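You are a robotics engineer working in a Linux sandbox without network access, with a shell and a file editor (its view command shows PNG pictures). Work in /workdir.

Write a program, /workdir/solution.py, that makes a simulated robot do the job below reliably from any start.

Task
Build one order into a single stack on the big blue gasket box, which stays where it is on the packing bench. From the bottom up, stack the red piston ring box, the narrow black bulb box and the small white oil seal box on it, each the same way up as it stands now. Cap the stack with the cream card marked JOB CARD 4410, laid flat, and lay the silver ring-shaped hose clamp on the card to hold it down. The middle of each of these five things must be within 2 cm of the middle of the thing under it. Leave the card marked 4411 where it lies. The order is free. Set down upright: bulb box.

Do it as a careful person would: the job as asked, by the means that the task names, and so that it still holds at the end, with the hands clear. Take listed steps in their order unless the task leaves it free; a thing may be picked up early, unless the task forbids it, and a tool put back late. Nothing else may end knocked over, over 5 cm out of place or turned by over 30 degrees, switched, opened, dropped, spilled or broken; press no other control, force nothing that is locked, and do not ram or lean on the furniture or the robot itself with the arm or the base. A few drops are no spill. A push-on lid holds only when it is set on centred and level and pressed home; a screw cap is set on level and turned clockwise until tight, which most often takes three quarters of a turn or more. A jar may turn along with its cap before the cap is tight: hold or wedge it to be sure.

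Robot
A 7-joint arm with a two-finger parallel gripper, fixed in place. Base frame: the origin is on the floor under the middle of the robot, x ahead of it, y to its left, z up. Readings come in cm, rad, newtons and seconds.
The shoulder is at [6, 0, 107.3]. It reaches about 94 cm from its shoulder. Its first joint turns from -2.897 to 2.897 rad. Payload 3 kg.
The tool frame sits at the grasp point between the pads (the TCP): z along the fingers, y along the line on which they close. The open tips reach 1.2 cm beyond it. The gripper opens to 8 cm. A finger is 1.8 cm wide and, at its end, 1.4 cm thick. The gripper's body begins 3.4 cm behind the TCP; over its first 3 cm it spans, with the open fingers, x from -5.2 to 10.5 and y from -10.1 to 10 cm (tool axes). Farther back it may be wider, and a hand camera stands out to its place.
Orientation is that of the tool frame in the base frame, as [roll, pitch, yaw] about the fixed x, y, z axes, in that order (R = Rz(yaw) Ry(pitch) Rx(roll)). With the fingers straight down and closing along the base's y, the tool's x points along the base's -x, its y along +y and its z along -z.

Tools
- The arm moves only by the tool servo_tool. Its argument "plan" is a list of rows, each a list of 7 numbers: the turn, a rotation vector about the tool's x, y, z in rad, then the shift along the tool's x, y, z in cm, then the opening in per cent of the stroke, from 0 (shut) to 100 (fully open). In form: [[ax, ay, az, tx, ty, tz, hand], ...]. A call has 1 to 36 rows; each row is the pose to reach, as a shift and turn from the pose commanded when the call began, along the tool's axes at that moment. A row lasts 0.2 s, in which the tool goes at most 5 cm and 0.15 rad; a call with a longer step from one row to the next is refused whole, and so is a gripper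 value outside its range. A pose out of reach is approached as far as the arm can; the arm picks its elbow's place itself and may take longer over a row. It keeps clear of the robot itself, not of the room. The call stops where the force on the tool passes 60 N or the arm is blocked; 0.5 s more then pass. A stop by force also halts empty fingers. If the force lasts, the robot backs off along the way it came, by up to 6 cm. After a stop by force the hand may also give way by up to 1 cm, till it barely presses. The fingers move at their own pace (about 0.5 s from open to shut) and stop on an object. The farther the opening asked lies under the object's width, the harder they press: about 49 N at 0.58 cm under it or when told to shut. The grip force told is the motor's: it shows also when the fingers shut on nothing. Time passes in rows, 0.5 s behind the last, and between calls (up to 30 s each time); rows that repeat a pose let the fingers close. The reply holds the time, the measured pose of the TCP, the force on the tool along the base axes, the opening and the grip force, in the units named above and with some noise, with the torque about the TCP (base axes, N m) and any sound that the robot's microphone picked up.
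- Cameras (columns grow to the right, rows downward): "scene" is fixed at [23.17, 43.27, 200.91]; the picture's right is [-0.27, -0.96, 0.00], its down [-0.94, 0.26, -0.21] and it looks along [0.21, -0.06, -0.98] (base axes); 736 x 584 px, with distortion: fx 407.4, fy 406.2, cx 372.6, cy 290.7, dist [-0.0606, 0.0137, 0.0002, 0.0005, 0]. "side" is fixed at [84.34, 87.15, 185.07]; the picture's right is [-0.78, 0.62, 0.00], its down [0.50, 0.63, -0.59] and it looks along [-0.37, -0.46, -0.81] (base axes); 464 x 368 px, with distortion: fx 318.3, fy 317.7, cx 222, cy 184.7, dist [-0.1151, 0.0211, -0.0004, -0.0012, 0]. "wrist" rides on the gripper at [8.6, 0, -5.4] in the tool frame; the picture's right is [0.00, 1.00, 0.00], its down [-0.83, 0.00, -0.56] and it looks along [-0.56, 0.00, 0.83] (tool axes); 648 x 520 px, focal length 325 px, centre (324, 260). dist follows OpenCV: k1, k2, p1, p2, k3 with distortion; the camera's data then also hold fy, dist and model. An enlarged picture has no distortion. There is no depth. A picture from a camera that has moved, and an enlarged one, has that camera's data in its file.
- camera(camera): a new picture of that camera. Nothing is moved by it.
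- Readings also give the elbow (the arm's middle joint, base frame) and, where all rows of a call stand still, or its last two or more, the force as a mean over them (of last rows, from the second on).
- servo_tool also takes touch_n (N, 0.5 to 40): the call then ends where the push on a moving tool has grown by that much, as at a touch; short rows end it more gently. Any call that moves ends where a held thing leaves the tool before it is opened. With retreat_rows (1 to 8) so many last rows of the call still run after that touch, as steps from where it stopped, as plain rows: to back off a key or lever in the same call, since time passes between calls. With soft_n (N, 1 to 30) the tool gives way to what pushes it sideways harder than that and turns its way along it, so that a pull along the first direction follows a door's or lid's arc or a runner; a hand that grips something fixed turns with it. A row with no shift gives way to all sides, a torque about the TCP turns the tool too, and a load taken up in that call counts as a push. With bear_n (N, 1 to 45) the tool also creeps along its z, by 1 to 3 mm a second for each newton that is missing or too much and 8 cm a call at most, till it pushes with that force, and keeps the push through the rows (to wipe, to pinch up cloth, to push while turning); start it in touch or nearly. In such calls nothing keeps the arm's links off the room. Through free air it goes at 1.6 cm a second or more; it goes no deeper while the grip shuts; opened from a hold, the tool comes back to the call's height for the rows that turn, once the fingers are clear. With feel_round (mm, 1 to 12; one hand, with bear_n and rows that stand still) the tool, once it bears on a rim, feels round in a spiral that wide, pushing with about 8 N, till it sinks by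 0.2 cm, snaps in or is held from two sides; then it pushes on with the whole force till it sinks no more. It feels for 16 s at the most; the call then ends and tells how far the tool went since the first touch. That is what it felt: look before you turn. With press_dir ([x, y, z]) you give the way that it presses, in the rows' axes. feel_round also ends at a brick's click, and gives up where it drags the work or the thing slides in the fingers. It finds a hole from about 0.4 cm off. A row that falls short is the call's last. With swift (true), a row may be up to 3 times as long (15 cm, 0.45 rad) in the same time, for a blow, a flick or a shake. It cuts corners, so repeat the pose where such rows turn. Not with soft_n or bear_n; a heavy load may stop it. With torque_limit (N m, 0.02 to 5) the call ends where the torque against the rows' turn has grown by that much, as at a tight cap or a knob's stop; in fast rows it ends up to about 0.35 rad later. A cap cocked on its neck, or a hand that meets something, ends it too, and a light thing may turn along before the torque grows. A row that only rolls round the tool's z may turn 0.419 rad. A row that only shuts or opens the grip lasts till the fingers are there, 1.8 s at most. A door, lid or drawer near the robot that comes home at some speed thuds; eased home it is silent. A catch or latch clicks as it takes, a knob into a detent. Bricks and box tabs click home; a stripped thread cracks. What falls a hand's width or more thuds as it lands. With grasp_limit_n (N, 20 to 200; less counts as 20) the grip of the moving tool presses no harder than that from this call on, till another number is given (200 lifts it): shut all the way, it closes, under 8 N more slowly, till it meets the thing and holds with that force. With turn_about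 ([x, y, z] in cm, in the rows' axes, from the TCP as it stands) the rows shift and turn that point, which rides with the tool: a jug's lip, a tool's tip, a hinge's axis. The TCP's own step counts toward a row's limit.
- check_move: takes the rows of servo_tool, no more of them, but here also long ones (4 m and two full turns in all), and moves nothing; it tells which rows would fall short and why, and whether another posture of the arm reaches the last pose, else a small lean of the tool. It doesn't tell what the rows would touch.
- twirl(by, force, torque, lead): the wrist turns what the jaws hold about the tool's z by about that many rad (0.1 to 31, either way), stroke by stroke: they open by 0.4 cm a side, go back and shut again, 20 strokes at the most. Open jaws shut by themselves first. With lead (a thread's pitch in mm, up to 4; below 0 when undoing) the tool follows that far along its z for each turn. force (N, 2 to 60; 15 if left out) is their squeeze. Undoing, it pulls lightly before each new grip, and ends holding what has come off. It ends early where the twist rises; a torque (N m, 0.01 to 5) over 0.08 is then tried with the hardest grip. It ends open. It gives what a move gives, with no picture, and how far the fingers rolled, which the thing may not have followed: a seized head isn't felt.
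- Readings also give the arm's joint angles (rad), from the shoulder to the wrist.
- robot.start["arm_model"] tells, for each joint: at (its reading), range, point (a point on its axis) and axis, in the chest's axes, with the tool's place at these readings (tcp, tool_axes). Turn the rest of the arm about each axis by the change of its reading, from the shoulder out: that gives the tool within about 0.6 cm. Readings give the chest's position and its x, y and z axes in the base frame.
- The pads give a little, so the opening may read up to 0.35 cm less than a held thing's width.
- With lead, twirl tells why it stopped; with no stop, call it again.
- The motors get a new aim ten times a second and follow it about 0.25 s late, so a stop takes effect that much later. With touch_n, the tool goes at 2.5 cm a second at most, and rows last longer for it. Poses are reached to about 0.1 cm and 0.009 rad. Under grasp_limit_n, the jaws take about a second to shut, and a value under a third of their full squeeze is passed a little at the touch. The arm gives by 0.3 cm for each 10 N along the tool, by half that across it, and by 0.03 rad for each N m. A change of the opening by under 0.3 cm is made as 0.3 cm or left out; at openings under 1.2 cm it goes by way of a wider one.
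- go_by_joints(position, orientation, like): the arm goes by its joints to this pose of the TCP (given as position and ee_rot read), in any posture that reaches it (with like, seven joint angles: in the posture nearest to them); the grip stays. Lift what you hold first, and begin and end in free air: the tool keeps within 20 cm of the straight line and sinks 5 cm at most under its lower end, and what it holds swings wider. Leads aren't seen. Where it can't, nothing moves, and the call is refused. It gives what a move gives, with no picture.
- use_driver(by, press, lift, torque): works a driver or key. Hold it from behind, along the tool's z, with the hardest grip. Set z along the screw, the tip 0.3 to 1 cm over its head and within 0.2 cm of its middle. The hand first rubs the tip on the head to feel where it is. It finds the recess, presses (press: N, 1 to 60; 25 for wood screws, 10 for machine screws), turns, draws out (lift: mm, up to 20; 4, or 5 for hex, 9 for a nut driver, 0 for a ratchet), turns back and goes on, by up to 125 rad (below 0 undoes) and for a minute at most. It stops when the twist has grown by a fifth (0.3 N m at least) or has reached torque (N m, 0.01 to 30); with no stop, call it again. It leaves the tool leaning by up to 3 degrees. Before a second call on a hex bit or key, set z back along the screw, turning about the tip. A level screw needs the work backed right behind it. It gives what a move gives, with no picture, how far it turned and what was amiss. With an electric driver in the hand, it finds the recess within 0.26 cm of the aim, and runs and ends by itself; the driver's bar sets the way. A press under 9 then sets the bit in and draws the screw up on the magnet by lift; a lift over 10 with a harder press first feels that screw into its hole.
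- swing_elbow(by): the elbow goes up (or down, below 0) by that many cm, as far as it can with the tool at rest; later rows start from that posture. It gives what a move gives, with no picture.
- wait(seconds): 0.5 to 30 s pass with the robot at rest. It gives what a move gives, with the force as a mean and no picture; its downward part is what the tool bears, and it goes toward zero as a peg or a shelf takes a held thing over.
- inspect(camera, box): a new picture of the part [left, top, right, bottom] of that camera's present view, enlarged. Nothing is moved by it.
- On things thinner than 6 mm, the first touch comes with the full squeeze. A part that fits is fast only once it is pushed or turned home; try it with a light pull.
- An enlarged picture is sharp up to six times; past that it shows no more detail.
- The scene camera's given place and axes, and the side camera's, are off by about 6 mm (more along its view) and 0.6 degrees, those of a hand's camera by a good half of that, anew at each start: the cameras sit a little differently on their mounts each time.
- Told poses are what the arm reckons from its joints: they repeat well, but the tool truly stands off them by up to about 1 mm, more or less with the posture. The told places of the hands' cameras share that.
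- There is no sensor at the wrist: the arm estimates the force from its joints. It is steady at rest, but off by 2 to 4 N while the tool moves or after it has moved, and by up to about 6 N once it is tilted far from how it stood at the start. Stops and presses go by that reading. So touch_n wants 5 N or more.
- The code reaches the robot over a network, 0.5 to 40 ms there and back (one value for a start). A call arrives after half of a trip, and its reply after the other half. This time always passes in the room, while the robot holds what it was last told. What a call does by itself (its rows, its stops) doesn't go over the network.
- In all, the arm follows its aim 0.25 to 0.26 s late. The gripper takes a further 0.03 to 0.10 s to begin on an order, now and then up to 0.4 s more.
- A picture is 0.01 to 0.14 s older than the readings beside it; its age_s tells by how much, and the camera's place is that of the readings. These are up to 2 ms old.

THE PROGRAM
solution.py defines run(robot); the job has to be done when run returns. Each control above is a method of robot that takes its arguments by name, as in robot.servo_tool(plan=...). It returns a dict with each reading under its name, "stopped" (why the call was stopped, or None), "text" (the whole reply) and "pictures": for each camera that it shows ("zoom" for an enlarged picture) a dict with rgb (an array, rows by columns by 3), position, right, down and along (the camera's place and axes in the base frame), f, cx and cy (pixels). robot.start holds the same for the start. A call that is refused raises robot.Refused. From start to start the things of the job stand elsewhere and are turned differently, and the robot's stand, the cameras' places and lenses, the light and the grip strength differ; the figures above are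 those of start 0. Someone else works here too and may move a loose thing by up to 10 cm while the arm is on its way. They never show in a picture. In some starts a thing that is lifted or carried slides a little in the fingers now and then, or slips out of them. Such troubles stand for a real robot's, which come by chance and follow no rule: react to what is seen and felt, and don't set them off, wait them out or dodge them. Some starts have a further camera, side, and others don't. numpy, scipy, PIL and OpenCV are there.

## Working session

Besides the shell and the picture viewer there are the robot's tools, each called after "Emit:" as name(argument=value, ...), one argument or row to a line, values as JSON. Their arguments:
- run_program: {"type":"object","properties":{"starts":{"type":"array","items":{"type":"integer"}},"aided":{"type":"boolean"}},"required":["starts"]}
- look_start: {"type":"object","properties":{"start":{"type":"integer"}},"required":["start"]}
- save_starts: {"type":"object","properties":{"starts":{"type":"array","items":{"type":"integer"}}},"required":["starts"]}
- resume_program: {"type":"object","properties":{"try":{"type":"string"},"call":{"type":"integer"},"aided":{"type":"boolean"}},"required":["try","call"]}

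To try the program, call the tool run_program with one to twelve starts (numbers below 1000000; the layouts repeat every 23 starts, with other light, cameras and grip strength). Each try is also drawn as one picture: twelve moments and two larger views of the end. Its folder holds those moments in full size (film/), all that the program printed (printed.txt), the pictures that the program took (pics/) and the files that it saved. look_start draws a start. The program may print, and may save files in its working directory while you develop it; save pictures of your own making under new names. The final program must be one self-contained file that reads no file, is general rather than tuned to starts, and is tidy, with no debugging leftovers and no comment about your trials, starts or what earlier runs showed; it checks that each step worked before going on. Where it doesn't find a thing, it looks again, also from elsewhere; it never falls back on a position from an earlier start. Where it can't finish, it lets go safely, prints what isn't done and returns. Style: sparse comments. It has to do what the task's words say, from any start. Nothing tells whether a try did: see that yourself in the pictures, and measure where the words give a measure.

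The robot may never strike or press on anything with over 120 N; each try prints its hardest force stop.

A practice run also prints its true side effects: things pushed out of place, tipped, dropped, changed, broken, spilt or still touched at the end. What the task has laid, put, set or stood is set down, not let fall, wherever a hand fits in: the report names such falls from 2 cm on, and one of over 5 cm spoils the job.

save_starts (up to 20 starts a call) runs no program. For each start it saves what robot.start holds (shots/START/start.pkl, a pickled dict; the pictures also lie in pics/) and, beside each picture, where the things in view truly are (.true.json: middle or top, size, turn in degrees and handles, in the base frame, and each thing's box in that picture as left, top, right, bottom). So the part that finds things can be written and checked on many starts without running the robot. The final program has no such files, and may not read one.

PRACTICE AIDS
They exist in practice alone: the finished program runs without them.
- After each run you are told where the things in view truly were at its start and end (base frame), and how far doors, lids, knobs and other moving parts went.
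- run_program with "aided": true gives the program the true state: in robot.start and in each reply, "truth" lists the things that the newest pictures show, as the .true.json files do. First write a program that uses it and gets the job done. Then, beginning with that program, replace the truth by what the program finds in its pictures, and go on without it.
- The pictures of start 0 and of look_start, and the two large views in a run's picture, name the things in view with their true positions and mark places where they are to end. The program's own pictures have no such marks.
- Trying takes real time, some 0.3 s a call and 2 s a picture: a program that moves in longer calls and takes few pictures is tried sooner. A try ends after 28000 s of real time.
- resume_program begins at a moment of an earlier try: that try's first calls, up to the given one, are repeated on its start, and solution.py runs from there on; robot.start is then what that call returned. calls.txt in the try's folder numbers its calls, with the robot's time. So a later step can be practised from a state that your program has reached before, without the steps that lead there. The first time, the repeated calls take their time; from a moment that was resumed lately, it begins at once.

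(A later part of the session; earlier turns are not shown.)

```bash
cd /workdir && wc -l src/*.py && cat dev/dev.sh dev/build.sh dev/tl.sh
```

```text
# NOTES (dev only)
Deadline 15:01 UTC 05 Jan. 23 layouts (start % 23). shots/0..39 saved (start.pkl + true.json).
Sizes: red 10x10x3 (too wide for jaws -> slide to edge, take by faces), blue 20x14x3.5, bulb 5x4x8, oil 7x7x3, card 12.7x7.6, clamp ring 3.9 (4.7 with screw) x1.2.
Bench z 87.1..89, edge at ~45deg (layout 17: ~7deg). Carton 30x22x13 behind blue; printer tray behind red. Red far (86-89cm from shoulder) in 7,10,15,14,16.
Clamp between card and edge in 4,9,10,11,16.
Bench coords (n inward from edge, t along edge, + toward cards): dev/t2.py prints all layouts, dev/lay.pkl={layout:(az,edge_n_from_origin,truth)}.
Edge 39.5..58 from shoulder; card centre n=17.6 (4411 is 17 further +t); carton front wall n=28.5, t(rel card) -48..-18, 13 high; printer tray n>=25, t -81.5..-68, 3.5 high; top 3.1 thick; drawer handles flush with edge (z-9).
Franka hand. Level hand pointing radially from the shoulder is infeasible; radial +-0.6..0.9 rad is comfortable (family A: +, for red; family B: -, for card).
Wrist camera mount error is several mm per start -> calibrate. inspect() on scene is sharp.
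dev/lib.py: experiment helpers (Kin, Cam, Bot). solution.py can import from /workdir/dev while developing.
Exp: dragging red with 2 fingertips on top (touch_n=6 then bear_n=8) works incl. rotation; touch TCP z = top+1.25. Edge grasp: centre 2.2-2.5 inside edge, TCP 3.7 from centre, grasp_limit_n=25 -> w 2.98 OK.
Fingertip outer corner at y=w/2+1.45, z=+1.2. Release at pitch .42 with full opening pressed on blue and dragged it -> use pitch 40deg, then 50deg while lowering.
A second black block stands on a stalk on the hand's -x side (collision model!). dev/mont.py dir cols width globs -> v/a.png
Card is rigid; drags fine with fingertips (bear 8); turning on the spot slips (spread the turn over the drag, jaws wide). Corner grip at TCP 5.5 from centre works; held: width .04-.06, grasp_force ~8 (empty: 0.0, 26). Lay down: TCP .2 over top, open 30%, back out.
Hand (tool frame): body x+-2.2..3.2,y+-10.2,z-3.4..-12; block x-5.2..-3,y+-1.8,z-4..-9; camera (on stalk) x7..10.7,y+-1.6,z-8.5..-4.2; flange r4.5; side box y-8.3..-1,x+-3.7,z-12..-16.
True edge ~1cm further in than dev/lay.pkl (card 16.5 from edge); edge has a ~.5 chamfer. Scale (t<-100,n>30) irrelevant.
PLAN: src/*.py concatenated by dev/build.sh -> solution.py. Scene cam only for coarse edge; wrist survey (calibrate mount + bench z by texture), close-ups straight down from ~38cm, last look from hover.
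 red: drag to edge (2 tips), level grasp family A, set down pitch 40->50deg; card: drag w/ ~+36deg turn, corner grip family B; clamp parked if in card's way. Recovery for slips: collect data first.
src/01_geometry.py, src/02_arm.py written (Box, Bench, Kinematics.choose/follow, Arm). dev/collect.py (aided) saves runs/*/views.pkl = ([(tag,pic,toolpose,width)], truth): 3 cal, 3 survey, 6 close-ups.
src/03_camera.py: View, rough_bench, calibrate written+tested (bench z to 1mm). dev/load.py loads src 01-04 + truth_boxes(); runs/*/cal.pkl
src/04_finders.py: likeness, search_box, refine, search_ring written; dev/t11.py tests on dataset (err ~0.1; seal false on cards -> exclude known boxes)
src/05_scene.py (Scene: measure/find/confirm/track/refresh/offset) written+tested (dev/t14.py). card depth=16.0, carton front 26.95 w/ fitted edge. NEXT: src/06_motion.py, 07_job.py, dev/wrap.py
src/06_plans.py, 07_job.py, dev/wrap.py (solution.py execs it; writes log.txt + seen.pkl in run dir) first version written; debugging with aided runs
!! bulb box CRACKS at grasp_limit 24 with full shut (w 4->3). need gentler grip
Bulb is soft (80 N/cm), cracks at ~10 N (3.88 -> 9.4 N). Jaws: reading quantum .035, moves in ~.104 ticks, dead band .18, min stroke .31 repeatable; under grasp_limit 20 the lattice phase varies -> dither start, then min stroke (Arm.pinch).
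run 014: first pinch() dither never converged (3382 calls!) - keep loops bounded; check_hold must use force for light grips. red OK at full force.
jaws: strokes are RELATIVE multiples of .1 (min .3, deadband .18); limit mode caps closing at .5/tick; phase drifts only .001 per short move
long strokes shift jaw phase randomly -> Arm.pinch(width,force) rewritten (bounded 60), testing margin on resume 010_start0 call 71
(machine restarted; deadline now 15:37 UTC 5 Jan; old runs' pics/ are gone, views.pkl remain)
bulb data (ask:width/N): 3.94:3.95/2, 3.91:3.95/2.5, 3.88:3.95/3.6, 3.84:CRACK; other test ask 3.9:3.88/9.4. phase shuffling by long strokes unreliable.
  178 src/01_geometry.py
  212 src/02_arm.py
  129 src/03_camera.py
  264 src/04_finders.py
  198 src/05_scene.py
  226 src/06_plans.py
  471 src/07_job.py
 1678 total
#!/bin/bash
echo "exec(open('/workdir/dev/wrap.py').read())" > /workdir/solution.py
#!/bin/bash
# builds the self-contained solution.py from src/
cd /workdir
python - <<'P'
import glob
open('solution.py','w').write('\n\n\n'.join(open(f).read().strip('\n') for f in sorted(glob.glob('src/0*.py')))+'\n')
P
python -m py_compile solution.py && wc -l solution.py
#!/bin/bash
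# tl.sh run : story of a try
grep "^!!\|^>>\|FIT\|PRINT\|^park\|^stack\|^shove\|Error\|line \|SEE.*NONE" /workdir/runs/$1/log.txt | sed 's/  */ /g; s/Setback: //; s/piston ring box/red/; s/oil seal box/seal/; s/bulb box/bulb/; s/job card 4410/card/; s/hose clamp/clamp/; s/\([0-9]\.[0-9][0-9][0-9]\)[0-9]*/\1/' | grep -v "cut short (out of" | cut -c1-130 | uniq -c | sed 's/^ *1 //' | tail -n +${3:-1} | head -${2:-40}
```

```bash
cd /workdir && cat src/06_plans.py
```

```text
# ---------------------------------------------------------------- planning
# A plan is a list of options (cost, poses, details) for Kinematics.choose.

OVERHANG_DEPTH = 2.0    # how far inside the edge a thing's middle stays when it is slid out
TURN_RADIUS = 6.5       # of the curves along which things are pushed
TILT = 0.65             # of the piston ring box as it is set down on its far edge
STEEP = 1.05            # of the fingers as the box slides off them
SAG = 3.5               # how far a carried thing may slide down in the fingers unnoticed
LEANS = (0, 0.2, 0.4, 0.55, 0.7, -0.2, -0.4, -0.55)


def dearer(options, by):
    return [(cost + by, poses, details) for cost, poses, details in options]


def backed(T, by):
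    return shifted(T, -by * T[:3, 2])


def lifted(T, z, shoulder):
    """The pose at that height, drawn in as far as the arm's reach asks for."""
    wrist = backed(T, 21)[:3, 3] - shoulder
    rise, radius = z - T[2, 3], np.hypot(*wrist[:2])
    allowed = np.sqrt(max(np.linalg.norm(wrist), 70) ** 2 - (wrist[2] + rise) ** 2)
    return shifted(T, UP * rise - heading(azimuth(wrist)) * max(0, radius - allowed))


def load_room(poses, box, boxes):
    """Clearance of a box whose frame takes these poses."""
    return room(carry_points(poses, box.frame_points()), 0, boxes)


def ways_in(scene, name, T, width, cost, turned=None):
    """Options for that grip from above: hover and grip; details: the opening, the width, the box as it is to stand."""
    box, options = scene.boxes[name], []
    obstacles = [other for other in scene.obstacles(name) if other.top > box.foot + 0.3]
    hover = backed(T, (box.top + 4.5 - T[2, 3]) / max(-T[2, 2], 0.5))
    for opening in {min(STROKE, width + 2.4), min(STROKE, width + 1.2)}:
        clear = min(hand_room(route([hover, T, shifted(T, 5 * UP)], 1.5, 1), opening, obstacles).min(), 2)
        if clear > 0.3 and opening > width + 0.5:
            tight = opening < min(STROKE, width + 2)
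            options.append((cost + 0.8 * (2 - clear) + 0.4 * tight, [hover, T], (opening, width, turned or box)))
    return options


def grips_from_above(scene, name):
    box, options = scene.boxes[name], []
    floor = [scene.bench.block(-30, box.foot - scene.bench.z)]
    if name == CLAMP:
        ways = [(turn + k * np.pi, box.size[0], abs(turn)) for k in (0, 1) for turn in (0, -0.3, 0.3, -0.55, 0.55)]
    else:
        ways = [(k * np.pi / 2, box.size[1 - k % 2], 0) for k in range(4)]
    for (side, width, cost), lean in itertools.product(ways, LEANS):
        T = box.T @ pose(UP * (box.size[2] / 2 - 2.6 + 2.3 * abs(lean)), fingers_down(side, lean))
        T = shifted(T, UP * max(0, (0.15 if name == CLAMP else 0.45) - hand_room(T, STROKE, floor)))
        options += ways_in(scene, name, T, width, cost + 1.2 * abs(lean))
    return options


def grips_to_turn(scene, name):
    """Slanted grips on an upper edge, from which a quarter turn brings the box's top upward."""
    box, up, options = scene.boxes[name], scene.tumbled[name], []
    for k, lean in itertools.product(range(4), (0.8, -0.8)):
        R = fingers_down(k * np.pi / 2, lean)
        T = box.T @ pose(np.round(-R[:, 2]) * np.maximum(box.size / 2 - 2, 0.5), R)
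        turned = box.stood(box.T[:3, :2] @ -R[:2, 2])
        ground = Box(backed(turned.T, turned.size[2] / 2 + 50), (100, 100, 100))
        if (up[2] < -0.7 or up @ turned.T[:3, 2] > 0.7) and hand_room(T, STROKE, [ground, scene.bench.block(0, 0)]) > 0.3:
            options += ways_in(scene, name, T, box.size[1 - k % 2], 0, turned)
    return options


def grips_by_faces(scene, name, box, towards):
    """Options: view, approach and grip of a thing that overhangs; details as for ways_in."""
    opening, options = 3.2 if name == CARD else 6.6, []
    obstacles = [other for other in scene.obstacles(name) if other.distance(box.middle) < 30]
    shifts = grid(np.arange(2.6, 7, 0.15), np.arange(-5.4, 5.5, 0.45) if name == CARD else (0,))
    for toward, side in itertools.product(towards, (1, -1)):
        places = box.middle + 0.15 * UP - shifts @ [heading(toward), heading(toward + np.pi / 2)]
        poses = pose(places, fingers_level(toward, side))
        bite = box.inset(carry_points(poses, np.array([[-0.5, 0, 0.6], [0.5, 0, 0.6]]))).min(1)
        if name == CARD:
            beside = (np.abs(shifts) - [TIP, 0.9]).max(1) - SIZES[SEAL][0] / 2
            costs = np.where((bite > 0.4) & (beside > -0.2), ramp(bite, 1.2, 0.4) + 2 * ramp(beside, 0.9, 0), np.inf)
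        else:
            costs = np.where((bite > 0.8) & (bite < 1.4), 3 * abs(bite - 1.2), np.inf) + 4 * wrap(toward - box.yaw, np.pi / 2) ** 2
        poses, costs = poses[np.isfinite(costs)], costs[np.isfinite(costs)]
        clear = np.minimum(hand_room(poses, opening, obstacles), hand_room(poses, box.size[2] + 0.5, obstacles))
        if (clear > 0.25).any():
            costs = np.where(clear > 0.25, costs + ramp(clear, 0.45, 0.25) / 2, np.inf)
            T = poses[costs.argmin()]
            path = [shifted(backed(T, 5), 6 * UP), backed(T, 5), T]
            if hand_room(route(path, 2, 1), opening, obstacles + [box]).min() > 0.25:
                options.append((costs.min(), path, (opening, box.size[2], box.stood(scene.tumbled.get(name, UP)))))
    return options


def way_to_edge(bench, box, angles):
    """A box's poses as it is pushed over the edge along a curve, a straight and a curve, or None.

    The angles are those of its rear side against the bench's facing: at first, on the straight, and at last.
    """
    first, last = (np.linspace(a, b, int(abs(b - a) * TURN_RADIUS + 1.99)) for a, b in zip(angles, angles[1:]))
    turns = np.r_[first, last]
    between, lengths = (turns[1:] + turns[:-1]) / 2, np.abs(np.diff(turns)) * TURN_RADIUS
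    lengths[len(first) - 1] = (bench.depth(box.middle) - OVERHANG_DEPTH - lengths @ np.cos(between)) / np.cos(angles[1])
    if lengths.min() < 0:
        return None
    shifts = np.cumsum([np.zeros(3), *(heading(bench.facing + between) * lengths[:, None])], 0)
    return flat(box.middle - shifts, box.yaw + turns - turns[0])


def slides(scene, name, rear):
    """Options: the grip that would follow a push on the side with that azimuth; details: the thing's way."""
    bench, box, options = scene.bench, scene.boxes[name], []
    obstacles, first = scene.others(name) + scene.clutter, wrap(rear - bench.facing)
    least = min(0.7, load_room(box.T, box, obstacles) - 0.15)
    for straight, last in itertools.product((first, 0, -0.3, 0.3, -0.6, 0.6, -0.9, 0.9), (first, 0, -0.25, 0.25, -0.5, 0.5)):
        way = way_to_edge(bench, box, (first, straight, last)) if abs(straight) < 1 else None
        clear = [-1] if way is None else load_room(route(way, 1.0, 0.1), box, obstacles)
        if min(clear) > least:
            turning = (abs(straight - first) + abs(last - straight)) * (1.5 if name == CARD else 0.3)
            options.append((turning + 0.8 * ramp(clear[len(clear) // 3:], 2.5, 0.3).max(), way, bench.facing + last))
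    return [(cost + more, poses, way) for cost, way, last in sorted(options, key=lambda option: option[0])[:20]
            for more, poses, _ in grips_by_faces(scene, name, Box(way[-1], box.size),
                                                 bench.facing + np.array([-0.3, 0, 0.3]) if name == CARD else [last])]


def along_with(scene, name, way, T, opening, run_up=0):
    """The poses (view, hover, start, way, hover) of a hand that goes with the thing from pose T, and their cost."""
    box = scene.boxes[name]
    hand_way, start = way @ np.linalg.inv(box.T) @ T, shifted(T, run_up)
    view = backed(pose([*box.middle[:2], box.top], T[:3, :3]), 8)
    path = [view, shifted(start, UP * (box.top + 3.2 - T[2, 3])), start, *hand_way, shifted(hand_way[-1], 5 * UP)]
    obstacles = [other for other in scene.obstacles(name) if other.top > box.foot + 0.03]
    clear = min(hand_room(route(path, 3, 0.3), opening, obstacles).min(), 2,
                hand_room(np.array([start, T]), opening, [box, scene.bench.block(0, 0)], fingers=False).min())
    return path, 0.6 * (2 - clear) if clear > 0.3 else np.inf


def pushes(scene, name, way, rear):
    """Options for pushing on the side with that azimuth; details: the opening, and the force downward."""
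    box, options = scene.boxes[name], []
    size = box.stood(heading(rear)).size
    edge = box.middle + box.stood(heading(rear)).T[:3, 2] * size[2] / 2 + box.T[:3, 2] * box.size[2] / 2
    opening, force = (3.0, 12) if box.top < scene.bench.z + 0.5 else (6.0, 0)
    for camera, lean in itertools.product((1, -1), (0.08, 0.2, 0.3, 0.42, 0.55)):
        R, sink = fingers_down(rear + (camera < 0) * np.pi, camera * lean), min(box.height, 1.6 - lean)
        jut = max(0, -heading(rear) @ box.T[:3, 2]) * box.size[2]
        corner = edge + heading(rear) * (sink * np.tan(lean) + jut) - UP * sink
        T = pose(corner - R @ [-0.9 * camera, 0, TIP], R)
        path, cost = along_with(scene, name, way, T, opening, 0.6 * heading(rear))
        if np.isfinite(cost):
            options.append((cost + 2 * lean, path, (opening, force)))
    return options


def pushes_down(scene, name):
    """Options for pushing a thing off what it lies or leans on, or for tipping it over where it stands on edge."""
    box, up, options = scene.boxes[name], scene.tumbled.get(name, UP), []
    lying, obstacles = box.stood(up), scene.others(name) + scene.clutter
    if abs(up[2]) < 0.3:
        ways = [(0, azimuth(up), 5, 7), (2, azimuth(-up), 5, 7)]
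    else:
        ways = [(0.3 * far, box.yaw + k * np.pi / 2, far, far) for k in range(4) for far in range(4, 22, 2)]
    for cost, rear, length, far in ways:
        landed = flat([*(box.middle - far * heading(rear))[:2], scene.bench.z + lying.size[2] / 2], box.yaw)
        clear = load_room(landed, lying, obstacles)
        if box.height > 1 and scene.bench.depth(landed[:3, 3]) > 4 and (clear > 1 or far > length):
            way = np.array([box.T, shifted(box.T, -length * heading(rear))])
            options += dearer(pushes(scene, name, way, rear), cost + 4 * ramp(clear, 2, -1))
    return options


def drags(scene, name, shift):
    """Options for drawing the thing along by its top, which may slip; details as for pushes."""
    box, options = scene.boxes[name], []
    way = np.array([box.T, shifted(box.T, shift)])
    for side, lean, ahead in itertools.product(np.arange(16) * np.pi / 8, (0, 0.2, 0.4, 0.55, 0.65, -0.2, -0.4), (0, 1.5, 3)):
        R = fingers_down(side, lean)
        T = pose(box.middle + ahead * unit(shift) + UP * box.size[2] / 2 - R @ [-0.8 * np.sign(lean), 0, TIP], R)
        path, cost = along_with(scene, name, way, T, 2.0)
        if np.isfinite(cost):
            options.append((cost + 1.2 * abs(lean) + 2 * (lean > 0.6) + 0.4 * ahead, path, (2.0, 8)))
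    return options


def crossing(scene, name, hold, width, start, end, shoulder):
    """The lowest free way for a held thing from one hand pose to above another, or None."""
    box, obstacles = scene.boxes[name], scene.obstacles(name)
    for z in max(start[2, 3], end[2, 3]) + SAG + np.arange(1.5, 22, 2):
        way = [shifted(start, 4 * UP), lifted(start, z, shoulder), lifted(end, z, shoulder), shifted(end, (SAG + 0.5) * UP)]
        poses = route(way[1:3], 2.5, 0.2)
        loads = np.concatenate([route(way[1:], 2.5, 0.2) @ hold, shifted(poses @ hold, -SAG * UP)])
        if min(hand_room(route(way[1:], 2.5, 0.2), width, obstacles).min(), load_room(loads, box, obstacles).min()) > 1.2:
            return way
    return None


def tilted_landing(box, hold, spot, toward, top):
    """Hand poses that rest the box on its far edge, let its near edge down on the lower finger, and leave."""
    hand, ahead, across = np.linalg.inv(hold), heading(toward), heading(toward + np.pi / 2)
    middle = np.array([*spot[:2], top]) - 0.4 * ahead       # it glides ahead a little
    lying = flat(middle + UP * box.size[2] / 2, toward - np.round(azimuth(hand[:3, 2]) / (np.pi / 2)) * np.pi / 2)
    length, level = abs(ahead @ lying[:3, :3]) @ box.size, lying @ hand
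    pivot = middle + ahead * length / 2
    poses = [pose(pivot, spin(across * TILT)) @ pose(-pivot) @ level]
    balls = hand_balls(STROKE)
    for dip, under in ((TILT, 1.6), (TILT + 0.1, 0.5), (STEEP, 0), (STEEP, -1.2)):
        R = spin(across * dip) @ level[:3, :3]
        T = pose(pivot + ahead * (under - length) - R @ [0, -np.sign(level[2, 1]) * STROKE / 2, TIP], R)
        lowest = (carry_points(T, balls[:, :3])[:, 2] - balls[:, 3])[balls[:, 2] > 0].min()
        poses.append(shifted(T, UP * (top + 0.5 - lowest)))
    return poses + [backed(poses[-1], 6)]


def card_landings(scene, hold, spot, level):
    """Landings (cost, poses) for the card; the lower finger has to stay beside what it is laid on."""
    hand, obstacles, landings = np.linalg.inv(hold), scene.obstacles(CARD), []
    for toward, back in itertools.product(scene.bench.facing + np.arange(-1.3, 1.35, 0.1), (0, 0.3, 0.6, 0.9)):
        card = flat([*spot[:2], level + 0.25], toward - azimuth(hand[:3, 2]))
        T = card @ shifted(hand, back * unit(hand[:3, 3] * [1, 1, 0]))
        clear = min(hand_room(T, 0.1, obstacles), hand_room(np.array([T, backed(T, 5)]), 2.4, obstacles).min())
        if clear > 0.35:
            landings.append((1.5 * back + 2 * ramp(clear, 0.8, 0.35), [T, backed(T, 5)]))
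    return landings
```

```bash
cd /workdir && cat src/07_job.py
```

```text
# ---------------------------------------------------------------- the job

CENTRED = 1.3           # a thing farther than this from the middle of its support is put right
LIMIT = 1.9             # the same, where that would mean unstacking
GRIP_FORCES = {RED: 38, CARD: 24, CLAMP: 24}
PINCH_FORCE = 2.4


class Job:
    def __init__(self, robot):
        self.arm, self.kinematics = Arm(robot), Kinematics(robot.start)
        self.shoulder = self.kinematics.shoulder
        bench = rough_bench(View(robot.start["pictures"]["scene"]), self.shoulder, self.shoulder[2] - 19)
        self.scene, self.bench = Scene(self.arm, bench), bench
        self.held, self.hold, self.held_width, self.gripped, self.taken_from = None, None, 0.0, 0.0, None
        self.doubted, self.slipped_at, self.corrections = {}, {}, dict.fromkeys(STACK, 0)

    # -- getting about

    def choose(self, options, from_here=False):
        boxes = self.scene.room_for_arm() + self.scene.others(self.held)
        if from_here:
            options = [(cost, [self.arm.pose, *poses], details) for cost, poses, details in options]
            return [(cost, poses[1:], details, q) for cost, poses, details, q
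                    in self.kinematics.choose(options, boxes, start=self.arm.joints)]
        return self.kinematics.choose(options, boxes, near=self.arm.joints)

    def aloft(self, T):
        """The pose above, from which the arm may swing freely."""
        return lifted(T, max(T[2, 3], self.bench.z + 28 + 9 * abs(T[2, 1])), self.shoulder)

    def rise(self):
        here = self.arm.pose
        if self.aloft(here)[2, 3] > here[2, 3] + 1:
            self.arm.move(shifted(here, UP * min(5, self.aloft(here)[2, 3] - here[2, 3])), self.aloft(here))

    def approach(self, options, what):
        """Takes the best option that the arm can follow, and goes to its first pose."""
        obstacles = self.scene.obstacles(self.held)
        options = [(cost, [self.aloft(poses[0]), *poses], details) for cost, poses, details in options]
        self.rise()
        for _, poses, details, posture in self.choose(options)[:6]:
            if hand_room(route(poses[:2], 3, 1), STROKE, obstacles).min() < 0.5:
                continue
            if self.arm.swing(poses[0], posture) and self.arm.can_follow(*poses[1:]):
                return poses[1:], details
        raise Setback(f"no way to {what}")

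    def go(self, *poses, **options):
        stopped = self.arm.move(*poses, **options)
        if stopped or not self.arm.is_at(poses[-1], 0.8):
            raise Setback(f"a move was cut short ({stopped or 'out of reach'})")

    def feel(self, T, step):
        """Goes toward T until it touches something; returns whether it did."""
        before = None
        while self.arm.move(T, step=step, touch_n=6):
            here = self.arm.pose[:3, 3]
            if np.linalg.norm(T[:3, 3] - here) < 1.1 or (before is not None and np.linalg.norm(here - before) < 0.4):
                return True
            before = here
        return False

    def ease(self, T, step, name):
        """Goes to T beside that thing, where nothing should be in the way."""
        if self.feel(T, step) and not self.arm.is_at(T, 0.3):
            raise Setback(f"the fingers met something at the {name}")

    # -- looking

    def view(self):
        if self.held is None:
            return self.scene.view()
        self.scene.boxes[self.held] = Box(self.arm.pose @ self.hold, self.scene.boxes[self.held].size)
        return self.scene.view(self.scene.boxes[self.held])

    def look_from(self, eyes):
        """A view from the best of the options (cost, camera's place, tool's axes)."""
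        self.approach([(cost, [pose(eye - R @ CAMERA, R)], None) for cost, eye, R in eyes], "a lookout")
        self.arm.rest()
        return self.scene.view()

    def look_at(self, point, aside=0):
        """A view from above the point, or from aside of there."""
        outward, eyes = azimuth(point - self.shoulder), []
        above = np.array([*point[:2], max(self.bench.z + 38, point[2] + 26)])
        for back, turn, lean in itertools.product((0, 5, 10, 16), range(8), (0.25, 0.5, 0.75)):
            eye, R = above + aside - heading(outward) * back, fingers_down(outward + turn * np.pi / 4, lean)
            ray = (point - eye) @ R
            slant = np.arctan2(-ray[0], ray[2])
            if 0.05 < slant < 0.65 and abs(ray[1]) < 0.4 * ray[2]:
                eyes.append((0.08 * back + abs(slant - 0.35), eye, R))
        return self.look_from(eyes)

    def sweep(self, stations):
        """Views from over the bench's front: (side, height, camera's side of the hand, lean) each."""
        middle = self.bench.side(self.shoulder)
        return [self.look_from([(0.05 * back, self.bench.at(8 - back, middle + side, height),
                                 fingers_down(self.bench.facing + turn, lean)) for back in range(0, 20, 3)])
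                for side, height, turn, lean in stations]

    def survey(self, attempt):
        scene = self.scene
        self.arm.opening = 0.4
        self.arm.move(shifted(self.arm.pose, 2 * UP))
        stations = np.array([(0, 36, np.pi, 0), (-12, 36, -np.pi / 2, 0.2), (16, 36, np.pi / 2, 0.2),
                             (36, 42, 0, 0.68), (0, 42, 0, 0.68), (-36, 42, 0, 0.68)])
        views = self.sweep(stations + [6 * np.sin(2 * attempt), 0, 0, 0])
        scene.measure(views)
        for name in STACK:
            if name not in scene.boxes:
                self.locate(name)
        self.tell_cards_apart()
        scene.clutter = fit_clutter(views, self.bench, scene.others())

    def tell_cards_apart(self):
        boxes = self.scene.boxes
        mark = self.scene.read(CARD, self.locate(CARD))
        if mark < 0.4 and self.scene.read(OTHER_CARD, self.locate(OTHER_CARD)) > mark:
            boxes[CARD], boxes[OTHER_CARD] = boxes[OTHER_CARD], boxes[CARD]

    def locate(self, name):
        """Looks where the thing was last felt or seen, then over the whole bench; returns the view that shows it."""
        scene, sides = self.scene, [0, 22, -22, 42, -42]
        places = [scene.boxes[name].middle] if name in scene.boxes else []
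        places += [self.slipped_at.pop(name)] if name in self.slipped_at else []
        while places or sides:
            if places:
                view = self.look_at(places[-1])
                found = scene.track(name, view, places.pop())
                scene.refresh(view, but=name)
                if found:
                    return view
            else:
                view, = self.sweep([(sides.pop(0), 44, 0, 0.75)])
                scene.refresh(view, but=name)
                if scene.find(name, [view], view.eye, 45):
                    places.append(scene.boxes[name].middle)
        raise Setback(f"the {name} isn't found")

    def examine(self, name):
        """Locates a thing and, if it may have tumbled, sees how it lies: its top bears print, its underside none."""
        scene, view = self.scene, self.locate(name)
        if name not in scene.tumbled:
            return
        middle = scene.boxes[name].middle
        outward = azimuth(middle - self.shoulder)
        scene.fit_freely(name, [view] + [self.look_at(middle, 18 * heading(outward + turn)) for turn in (-2, 2)])
        box = scene.boxes[name]
        axis = box.T[:3, np.abs(box.size - SIZES[name][2]).argmin()]
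        end = heading(azimuth(axis)) * -np.sign(axis @ heading(outward))
        view = self.look_at(box.middle, 22 * end * (abs(axis[2]) < 0.7))
        face = box.stood(axis * np.sign(axis @ (view.eye - box.middle)))
        share = print_share(scene.close_up(name, view), face, scene.others(name))
        up = face.T[:3, 2] * (1 if share is None or share > 0.05 else -1)
        scene.tumbled[name] = up
        if box.height < box.size[2] + 2.2:
            scene.settle(name, view)
            if up[2] > 0.7:
                del scene.tumbled[name]

    def doubt(self, name):
        """Breaks off for a better look, unless that has already shown the thing to be here."""
        middle = self.scene.boxes[name].middle
        if np.linalg.norm(middle - self.doubted.pop(name, np.inf)) > 0.5:
            self.doubted[name] = middle
            self.scene.lost.add(name)
            raise Setback(f"the {name} seems to have been moved")

    def last_look(self, name):
        """Makes sure that the thing is still where it was; returns by how much it seems shifted."""
        shift = self.scene.shift_seen(name, self.view())
        if shift is not None and np.linalg.norm(shift) < 0.8:
            return shift
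        self.doubt(name)
        return np.zeros(3)

    # -- handling

    def shove(self, name, options):
        """Moves a thing with the fingertips, by the best of the pushes or drags."""
        (view, hover, start, *way, _), (self.arm.opening, force) = self.approach(options, f"slide the {name}")
        self.go(view)
        self.last_look(name)
        self.go(hover, shifted(start, 1.2 * UP), step=1.0, touch_n=10)
        if force:
            if not self.feel(shifted(start, -0.8 * UP), 0.2) or abs(self.arm.pose[2, 3] - start[2, 3]) > 0.6:
                raise Setback(f"the fingers don't come down as they should at the {name}")
            lowered = [shifted(T, UP * (self.arm.pose[2, 3] - T[2, 3])) for T in way]
            stopped = self.arm.move(*[self.arm.pose] * 4, *lowered, step=0.15, turn=0.03,
                                    bear_n=force, press_dir=(-UP @ start[:3, :3]).tolist())
        else:
            self.ease(start, 0.2, name)
            stopped = self.arm.move(*way, step=0.5, turn=0.05, touch_n=25)
        self.arm.move(shifted(self.arm.pose, 5 * UP), step=1.0)
        box = self.scene.boxes[name]
        self.scene.boxes[name] = Box(way[-1] @ np.linalg.inv(way[0]) @ box.T, box.size)
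        if stopped:
            raise Setback(f"the {name} stuck on its way ({stopped})")
        self.examine(name)

    def ways_out(self, name):
        """Options for a thing's way over the edge: pushed all along, else drawn a little, else pushed back first."""
        scene, bench, box, options = self.scene, self.bench, self.scene.boxes[name], []
        obstacles = scene.others(name) + scene.clutter

        def free(shift):
            return load_room(route([box.T, shifted(box.T, shift)], 1, 1)[1:], box, obstacles).min() > 0.3

        for rear in box.yaw + np.arange(4) * np.pi / 2:
            if np.cos(rear - bench.facing) > -0.2:
                for cost, _, way, _ in self.choose(slides(scene, name, rear))[:4]:
                    options += dearer(pushes(scene, name, way, rear), cost)
            elif bench.depth(box.middle) < 7 and free(-5 * heading(rear)):
                way = np.array([box.T, shifted(box.T, -5 * heading(rear))])
                options += dearer(pushes(scene, name, way, rear), 12)
        for away in bench.facing + np.arange(-1.5, 1.6, 0.3):
            if bench.depth(box.middle - 5 * heading(away)) > 4 and free(-5 * heading(away)):
                detour = abs(wrap(away - azimuth(box.middle - self.shoulder))) + abs(away - bench.facing)
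                options += dearer(drags(scene, name, -5 * heading(away)), detour + 6)
        return options

    def centre(self, name, under):
        """Moves a flat box toward the middle of what it lies on."""
        scene, box = self.scene, self.scene.boxes[name]
        shift = (under.middle - box.middle) * [1, 1, 0]
        options = dearer(drags(scene, name, shift), 2.5)
        for rear in box.yaw + np.arange(4) * np.pi / 2:
            if -heading(rear) @ unit(shift) > 0.6:
                way = np.array([box.T, shifted(box.T, heading(rear) * (heading(rear) @ shift))])
                options += pushes(scene, name, way, rear)
        self.shove(name, options)

    def take(self, name, options):
        poses, (opening, width, box) = self.approach(options, f"take the {name}")
        self.arm.opening = opening
        self.go(poses[0])
        across = poses[0][:3, 1]
        poses = shifted(np.array(poses), across * (across @ self.last_look(name)) / 2)
        self.go(poses[-2], step=1.5)
        self.ease(poses[-1], 0.5, name)
        if name in (BULB, SEAL):
            self.arm.pinch(width + 0.2, PINCH_FORCE)
        else:
            self.arm.jaws(0, rows=7, grasp_limit_n=GRIP_FORCES[name])
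        self.held, self.held_width, self.taken_from = name, width, (self.arm.pose, opening, self.scene.boxes[name])
        self.scene.boxes[name], self.hold = box, np.linalg.inv(self.arm.pose) @ box.T
        self.hold[1, 3], self.gripped = 0, self.arm.width
        self.check_hold()

    def check_hold(self):
        if self.held == CARD:
            holding = 0.015 < self.arm.width < 0.4
        else:
            holding = abs(self.arm.width - self.held_width + 0.1) < 0.55 and self.arm.squeeze > 0.8
        if not holding:
            name, self.held = self.held, None
            self.scene.boxes[name] = self.taken_from[2]
            self.slipped_at[name] = np.array([*(self.arm.pose @ self.hold)[:2, 3], self.bench.z])
            self.scene.lose(name)
            self.scene.lost.add(SUPPORT[name])
            raise Setback(f"the {name} isn't in the hand")
        if self.held == RED and self.arm.width > self.gripped + 0.1:      # drooping, it wedges the jaws open
            self.gripped = np.inf
            raise Setback(f"the {RED} droops in the fingers")

    def carry(self, landings):
        """Brings the held thing above the first pose of the best landing (cost, poses); returns its poses."""
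        scene, name, here, options = self.scene, self.held, self.arm.pose, []
        for cost, poses in landings:
            way = crossing(scene, name, self.hold, self.arm.width, here, poses[0], self.shoulder)
            if way:
                turn = np.linalg.norm(gap(here, poses[0])[1])
                options.append((cost + 0.25 * turn + 0.03 * (way[1][2, 3] - poses[0][2, 3]), way + poses, len(way)))
        for _, poses, count, _ in self.choose(options, from_here=True)[:6]:
            if self.arm.can_follow(*poses):
                self.go(poses[0], step=1.0)
                self.check_hold()
                self.go(*poses[1:count], step=2.5, turn=0.1)
                self.check_hold()
                witness = BLUE if name == RED else RED
                if scene.boxes[witness].inset((poses[count] @ self.hold)[:3, 3]) > 0 and not scene.borne_out(witness, self.view()):
                    self.doubt(SUPPORT[name])
                return poses[count:]
        raise Setback(f"no way to carry the {name}")

    def let_go(self, opening, box):
        self.arm.jaws(opening, rows=5)
        self.scene.boxes[self.held], self.held = box, None

    def set_down(self, spot, level, yaws=()):
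        """Sets down a thing that is held from above, if it can with one of these yaws."""
        box, landings = self.scene.boxes[self.held], []
        obstacles = [other for other in self.scene.obstacles(self.held) if other.top > level + 0.3]
        opening = min(STROKE, self.held_width + 2.4)
        for yaw in next(iter(yaws), box.yaw) + np.arange(16) * np.pi / 8:
            T = flat([*spot[:2], level + box.size[2] / 2], yaw) @ np.linalg.inv(self.hold)
            poses = [T, backed(T, 6)]
            clear = hand_room(np.array(poses), opening, obstacles).min()
            if clear > 0.5:
                askew = 3 * min((abs(wrap(yaw - wanted)) for wanted in yaws), default=0)
                landings.append((askew + ramp(clear, 3, 0), poses))
        T, _ = self.carry(landings)
        self.feel(T, 0.15)
        self.check_hold()
        self.let_go(opening, Box(T @ self.hold, box.size))
        self.go(backed(self.arm.pose, 6), step=1.0)

    def tilt_down(self, under):
        """Sets down the box that is held by its faces."""
        box, landings = self.scene.boxes[self.held], []
        for toward in self.bench.facing + np.arange(-1.2, 1.3, 0.15):
            poses = tilted_landing(box, self.hold, under.middle, toward, under.top)
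            clear = hand_room(np.array(poses), STROKE, [x for x in self.scene.obstacles(self.held) if x is not under]).min()
            if clear > 0.8 and hand_room(route(poses, 0.5, 0.1), STROKE, [under]).min() > 0.3:
                landings.append((ramp(clear, 3, 0), poses))
        poses = self.carry(landings)
        if not self.feel(shifted(poses[0], -0.8 * UP), 0.15):
            raise Setback(f"nothing is felt under the {self.held}")
        self.check_hold()
        lying = Box(flat([*under.middle[:2], under.top + box.size[2] / 2], azimuth((poses[0] @ self.hold)[:3, 0])), box.size)
        self.let_go(STROKE, lying)
        self.go(*poses[1:-1], step=0.3, turn=0.03)
        self.go(poses[-1])

    def lay_card(self, spot, level):
        T, away = self.carry(card_landings(self.scene, self.hold, spot, level))
        self.feel(T, 0.25)
        self.let_go(2.4, Box(shifted(T @ self.hold, -0.22 * UP), self.scene.boxes[CARD].size))
        self.go(away, step=0.7)

    def yaws_under_card(self, spot, level):
        """The yaws that put a box square to the direction from which the level hand comes there most easily."""
        options = [(0, [pose([*(spot - heading(toward) * 5.5)[:2], level], fingers_level(toward, side))], toward)
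                   for toward in self.bench.facing + np.arange(-1.2, 0.1, 0.15) for side in (1, -1)]
        return [toward + k * np.pi / 2 for _, _, toward, _ in self.choose(options)[:1] for k in range(4)]

    def by_faces(self, name):
        towards = self.bench.facing + np.arange(-0.7, 0.71, 0.1)
        for _ in range(12):
            options = grips_by_faces(self.scene, name, self.scene.boxes[name], towards)
            if any(cost < 3.5 for cost, *_ in self.choose(options)):
                return self.take(name, options)
            raised = self.scene.boxes[name].top > self.bench.z + SIZES[name][2] + 1
            self.shove(name, pushes_down(self.scene, name) if raised else self.ways_out(name))
        raise Setback(f"the {name} doesn't come over the edge")

    def grab(self, name):
        if name in (RED, CARD):
            self.by_faces(name)
        elif self.scene.tumbled.get(name, UP)[2] < 0.7:
            self.take(name, grips_to_turn(self.scene, name) + dearer(grips_from_above(self.scene, name), 5))
        else:
            self.take(name, grips_from_above(self.scene, name))

    def park(self, name):
        """Puts a thing on a free spot, clear of the ways of those that have to be slid."""
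        scene, bench = self.scene, self.bench
        depths = np.array([OVERHANG_DEPTH + 0.9]) if name == CARD else np.arange(8, 21, 2)
        spots = bench.at(depths[:, None], bench.side(self.shoulder) + np.arange(-44, 45, 2), 0.3).reshape(-1, 3)
        lanes = [self.lane(other) for other in (RED, CARD) if other != name]
        clear = np.min([box.distance(spots) for box in scene.others(name) + scene.clutter + lanes], 0)
        spot = spots[np.argmax(np.minimum(clear, 11) - 0.08 * np.linalg.norm(spots - scene.boxes[name].middle, axis=1))]
        self.grab(name)
        if name == CARD:
            self.lay_card(spot, bench.z)
        else:
            top = scene.tumbled.get(name, UP) @ scene.boxes[name].T[:3, :3]
            self.set_down(spot, bench.z, [azimuth(-bench.inward) - azimuth(top)] if abs(top[2]) < 0.7 else ())

    def lane(self, name):
        """The ground that a thing, and the fingers behind it, pass on the way to the edge."""
        box, bench = self.scene.boxes[name], self.bench
        reach = np.abs(np.array([bench.inward, bench.left]) @ box.T[:3, :3]) @ box.size / 2
        length = bench.depth(box.middle) + reach[0] + 2.5
        return Box(flat(bench.at(length / 2, bench.side(box.middle), 1), bench.facing), (length, 2 * reach[1], 2))

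    def in_the_way(self, name):
        """What has to be put aside before this thing can be stacked, or None."""
        scene, support = self.scene, SUPPORT[name]
        found = [scene.load_on(name), scene.load_on(support, but=name)]
        if name in (RED, CARD) and scene.boxes[name].foot < self.bench.z + 0.5:
            found += [other for other in (BULB, SEAL, CLAMP) if other in scene.boxes
                      and load_room(scene.boxes[other].T, scene.boxes[other], [self.lane(name)]) < 1.0]
        return next(filter(None, found), None)

    def stack(self, name):
        scene, support = self.scene, SUPPORT[name]
        if np.isfinite(scene.offset(name)):
            self.corrections[name] += 1
            if name == RED:
                return self.centre(RED, scene.boxes[BLUE])
        self.grab(name)
        under = scene.boxes[support]
        if name == RED:
            self.tilt_down(under)
        elif name == CARD:
            self.lay_card(under.middle, under.top)
        else:
            yaws = self.yaws_under_card(under.middle, under.top + SIZES[SEAL][2]) if name == SEAL else ()
            self.set_down(under.middle, under.top, yaws)
        self.locate(name)

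    def put_back(self):
        self.check_hold()
        T, opening, box = self.taken_from
        if not self.arm.is_at(T, 0.5):
            self.carry([(0, [T])])
            self.arm.move(T, step=0.2, touch_n=25 if self.held == RED else 6)
        self.let_go(opening, box)

    def put_down(self):
        self.feel(shifted(self.arm.pose, UP * (self.bench.z - self.arm.pose[2, 3])), 0.4)
        self.let_go(STROKE, Box(self.arm.pose @ self.hold, self.scene.boxes[self.held].size))

    def recover(self):
        """Frees the hand after a setback."""
        for free in (self.put_back, self.put_back, self.put_down):
            if self.held:
                with contextlib.suppress(Setback):
                    free()
        if self.arm.pose[2, 3] < self.bench.z + 25:
            with contextlib.suppress(Setback):
                self.arm.jaws(max(self.arm.width, min(STROKE, self.held_width + 2.4)))
                self.arm.move(backed(self.arm.pose, 5), step=1.0)

    def undone(self):
        """What isn't on its support, or is far enough off its middle to be worth putting right."""
        def limit(name):
            settled = name in self.scene.boxes and self.scene.load_on(name) or self.corrections[name] > 1
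            return LIMIT if settled else CENTRED
        return [name for name in STACK[1:] if self.scene.offset(name) > limit(name)]

    def step(self):
        name = self.undone()[0]
        if SUPPORT[name] in self.scene.lost:
            self.locate(SUPPORT[name])
        self.examine(name)
        if self.undone()[:1] == [name]:
            blocker = self.in_the_way(name)
            if blocker:
                self.examine(blocker)
                self.park(blocker)
            elif name in self.scene.tumbled and name in (BULB, SEAL):
                self.park(name)
            else:
                self.stack(name)

    def work(self):
        surveyed, setbacks = False, 0
        for attempt in range(30):
            if not self.undone() or setbacks > 7:
                break
            try:
                if not surveyed:
                    self.survey(attempt)
                    surveyed = True
                self.step()
                setbacks = 0
            except Setback as setback:
                print(f"Setback: {setback}.")
                setbacks += 1
                self.recover()
        with contextlib.suppress(Setback):
            self.rise()
        for name in self.undone():
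            print(f"Not done: the {name} isn't seen to lie upright and centred on the {SUPPORT[name]}.")


def run(robot):
    Job(robot).work()
```

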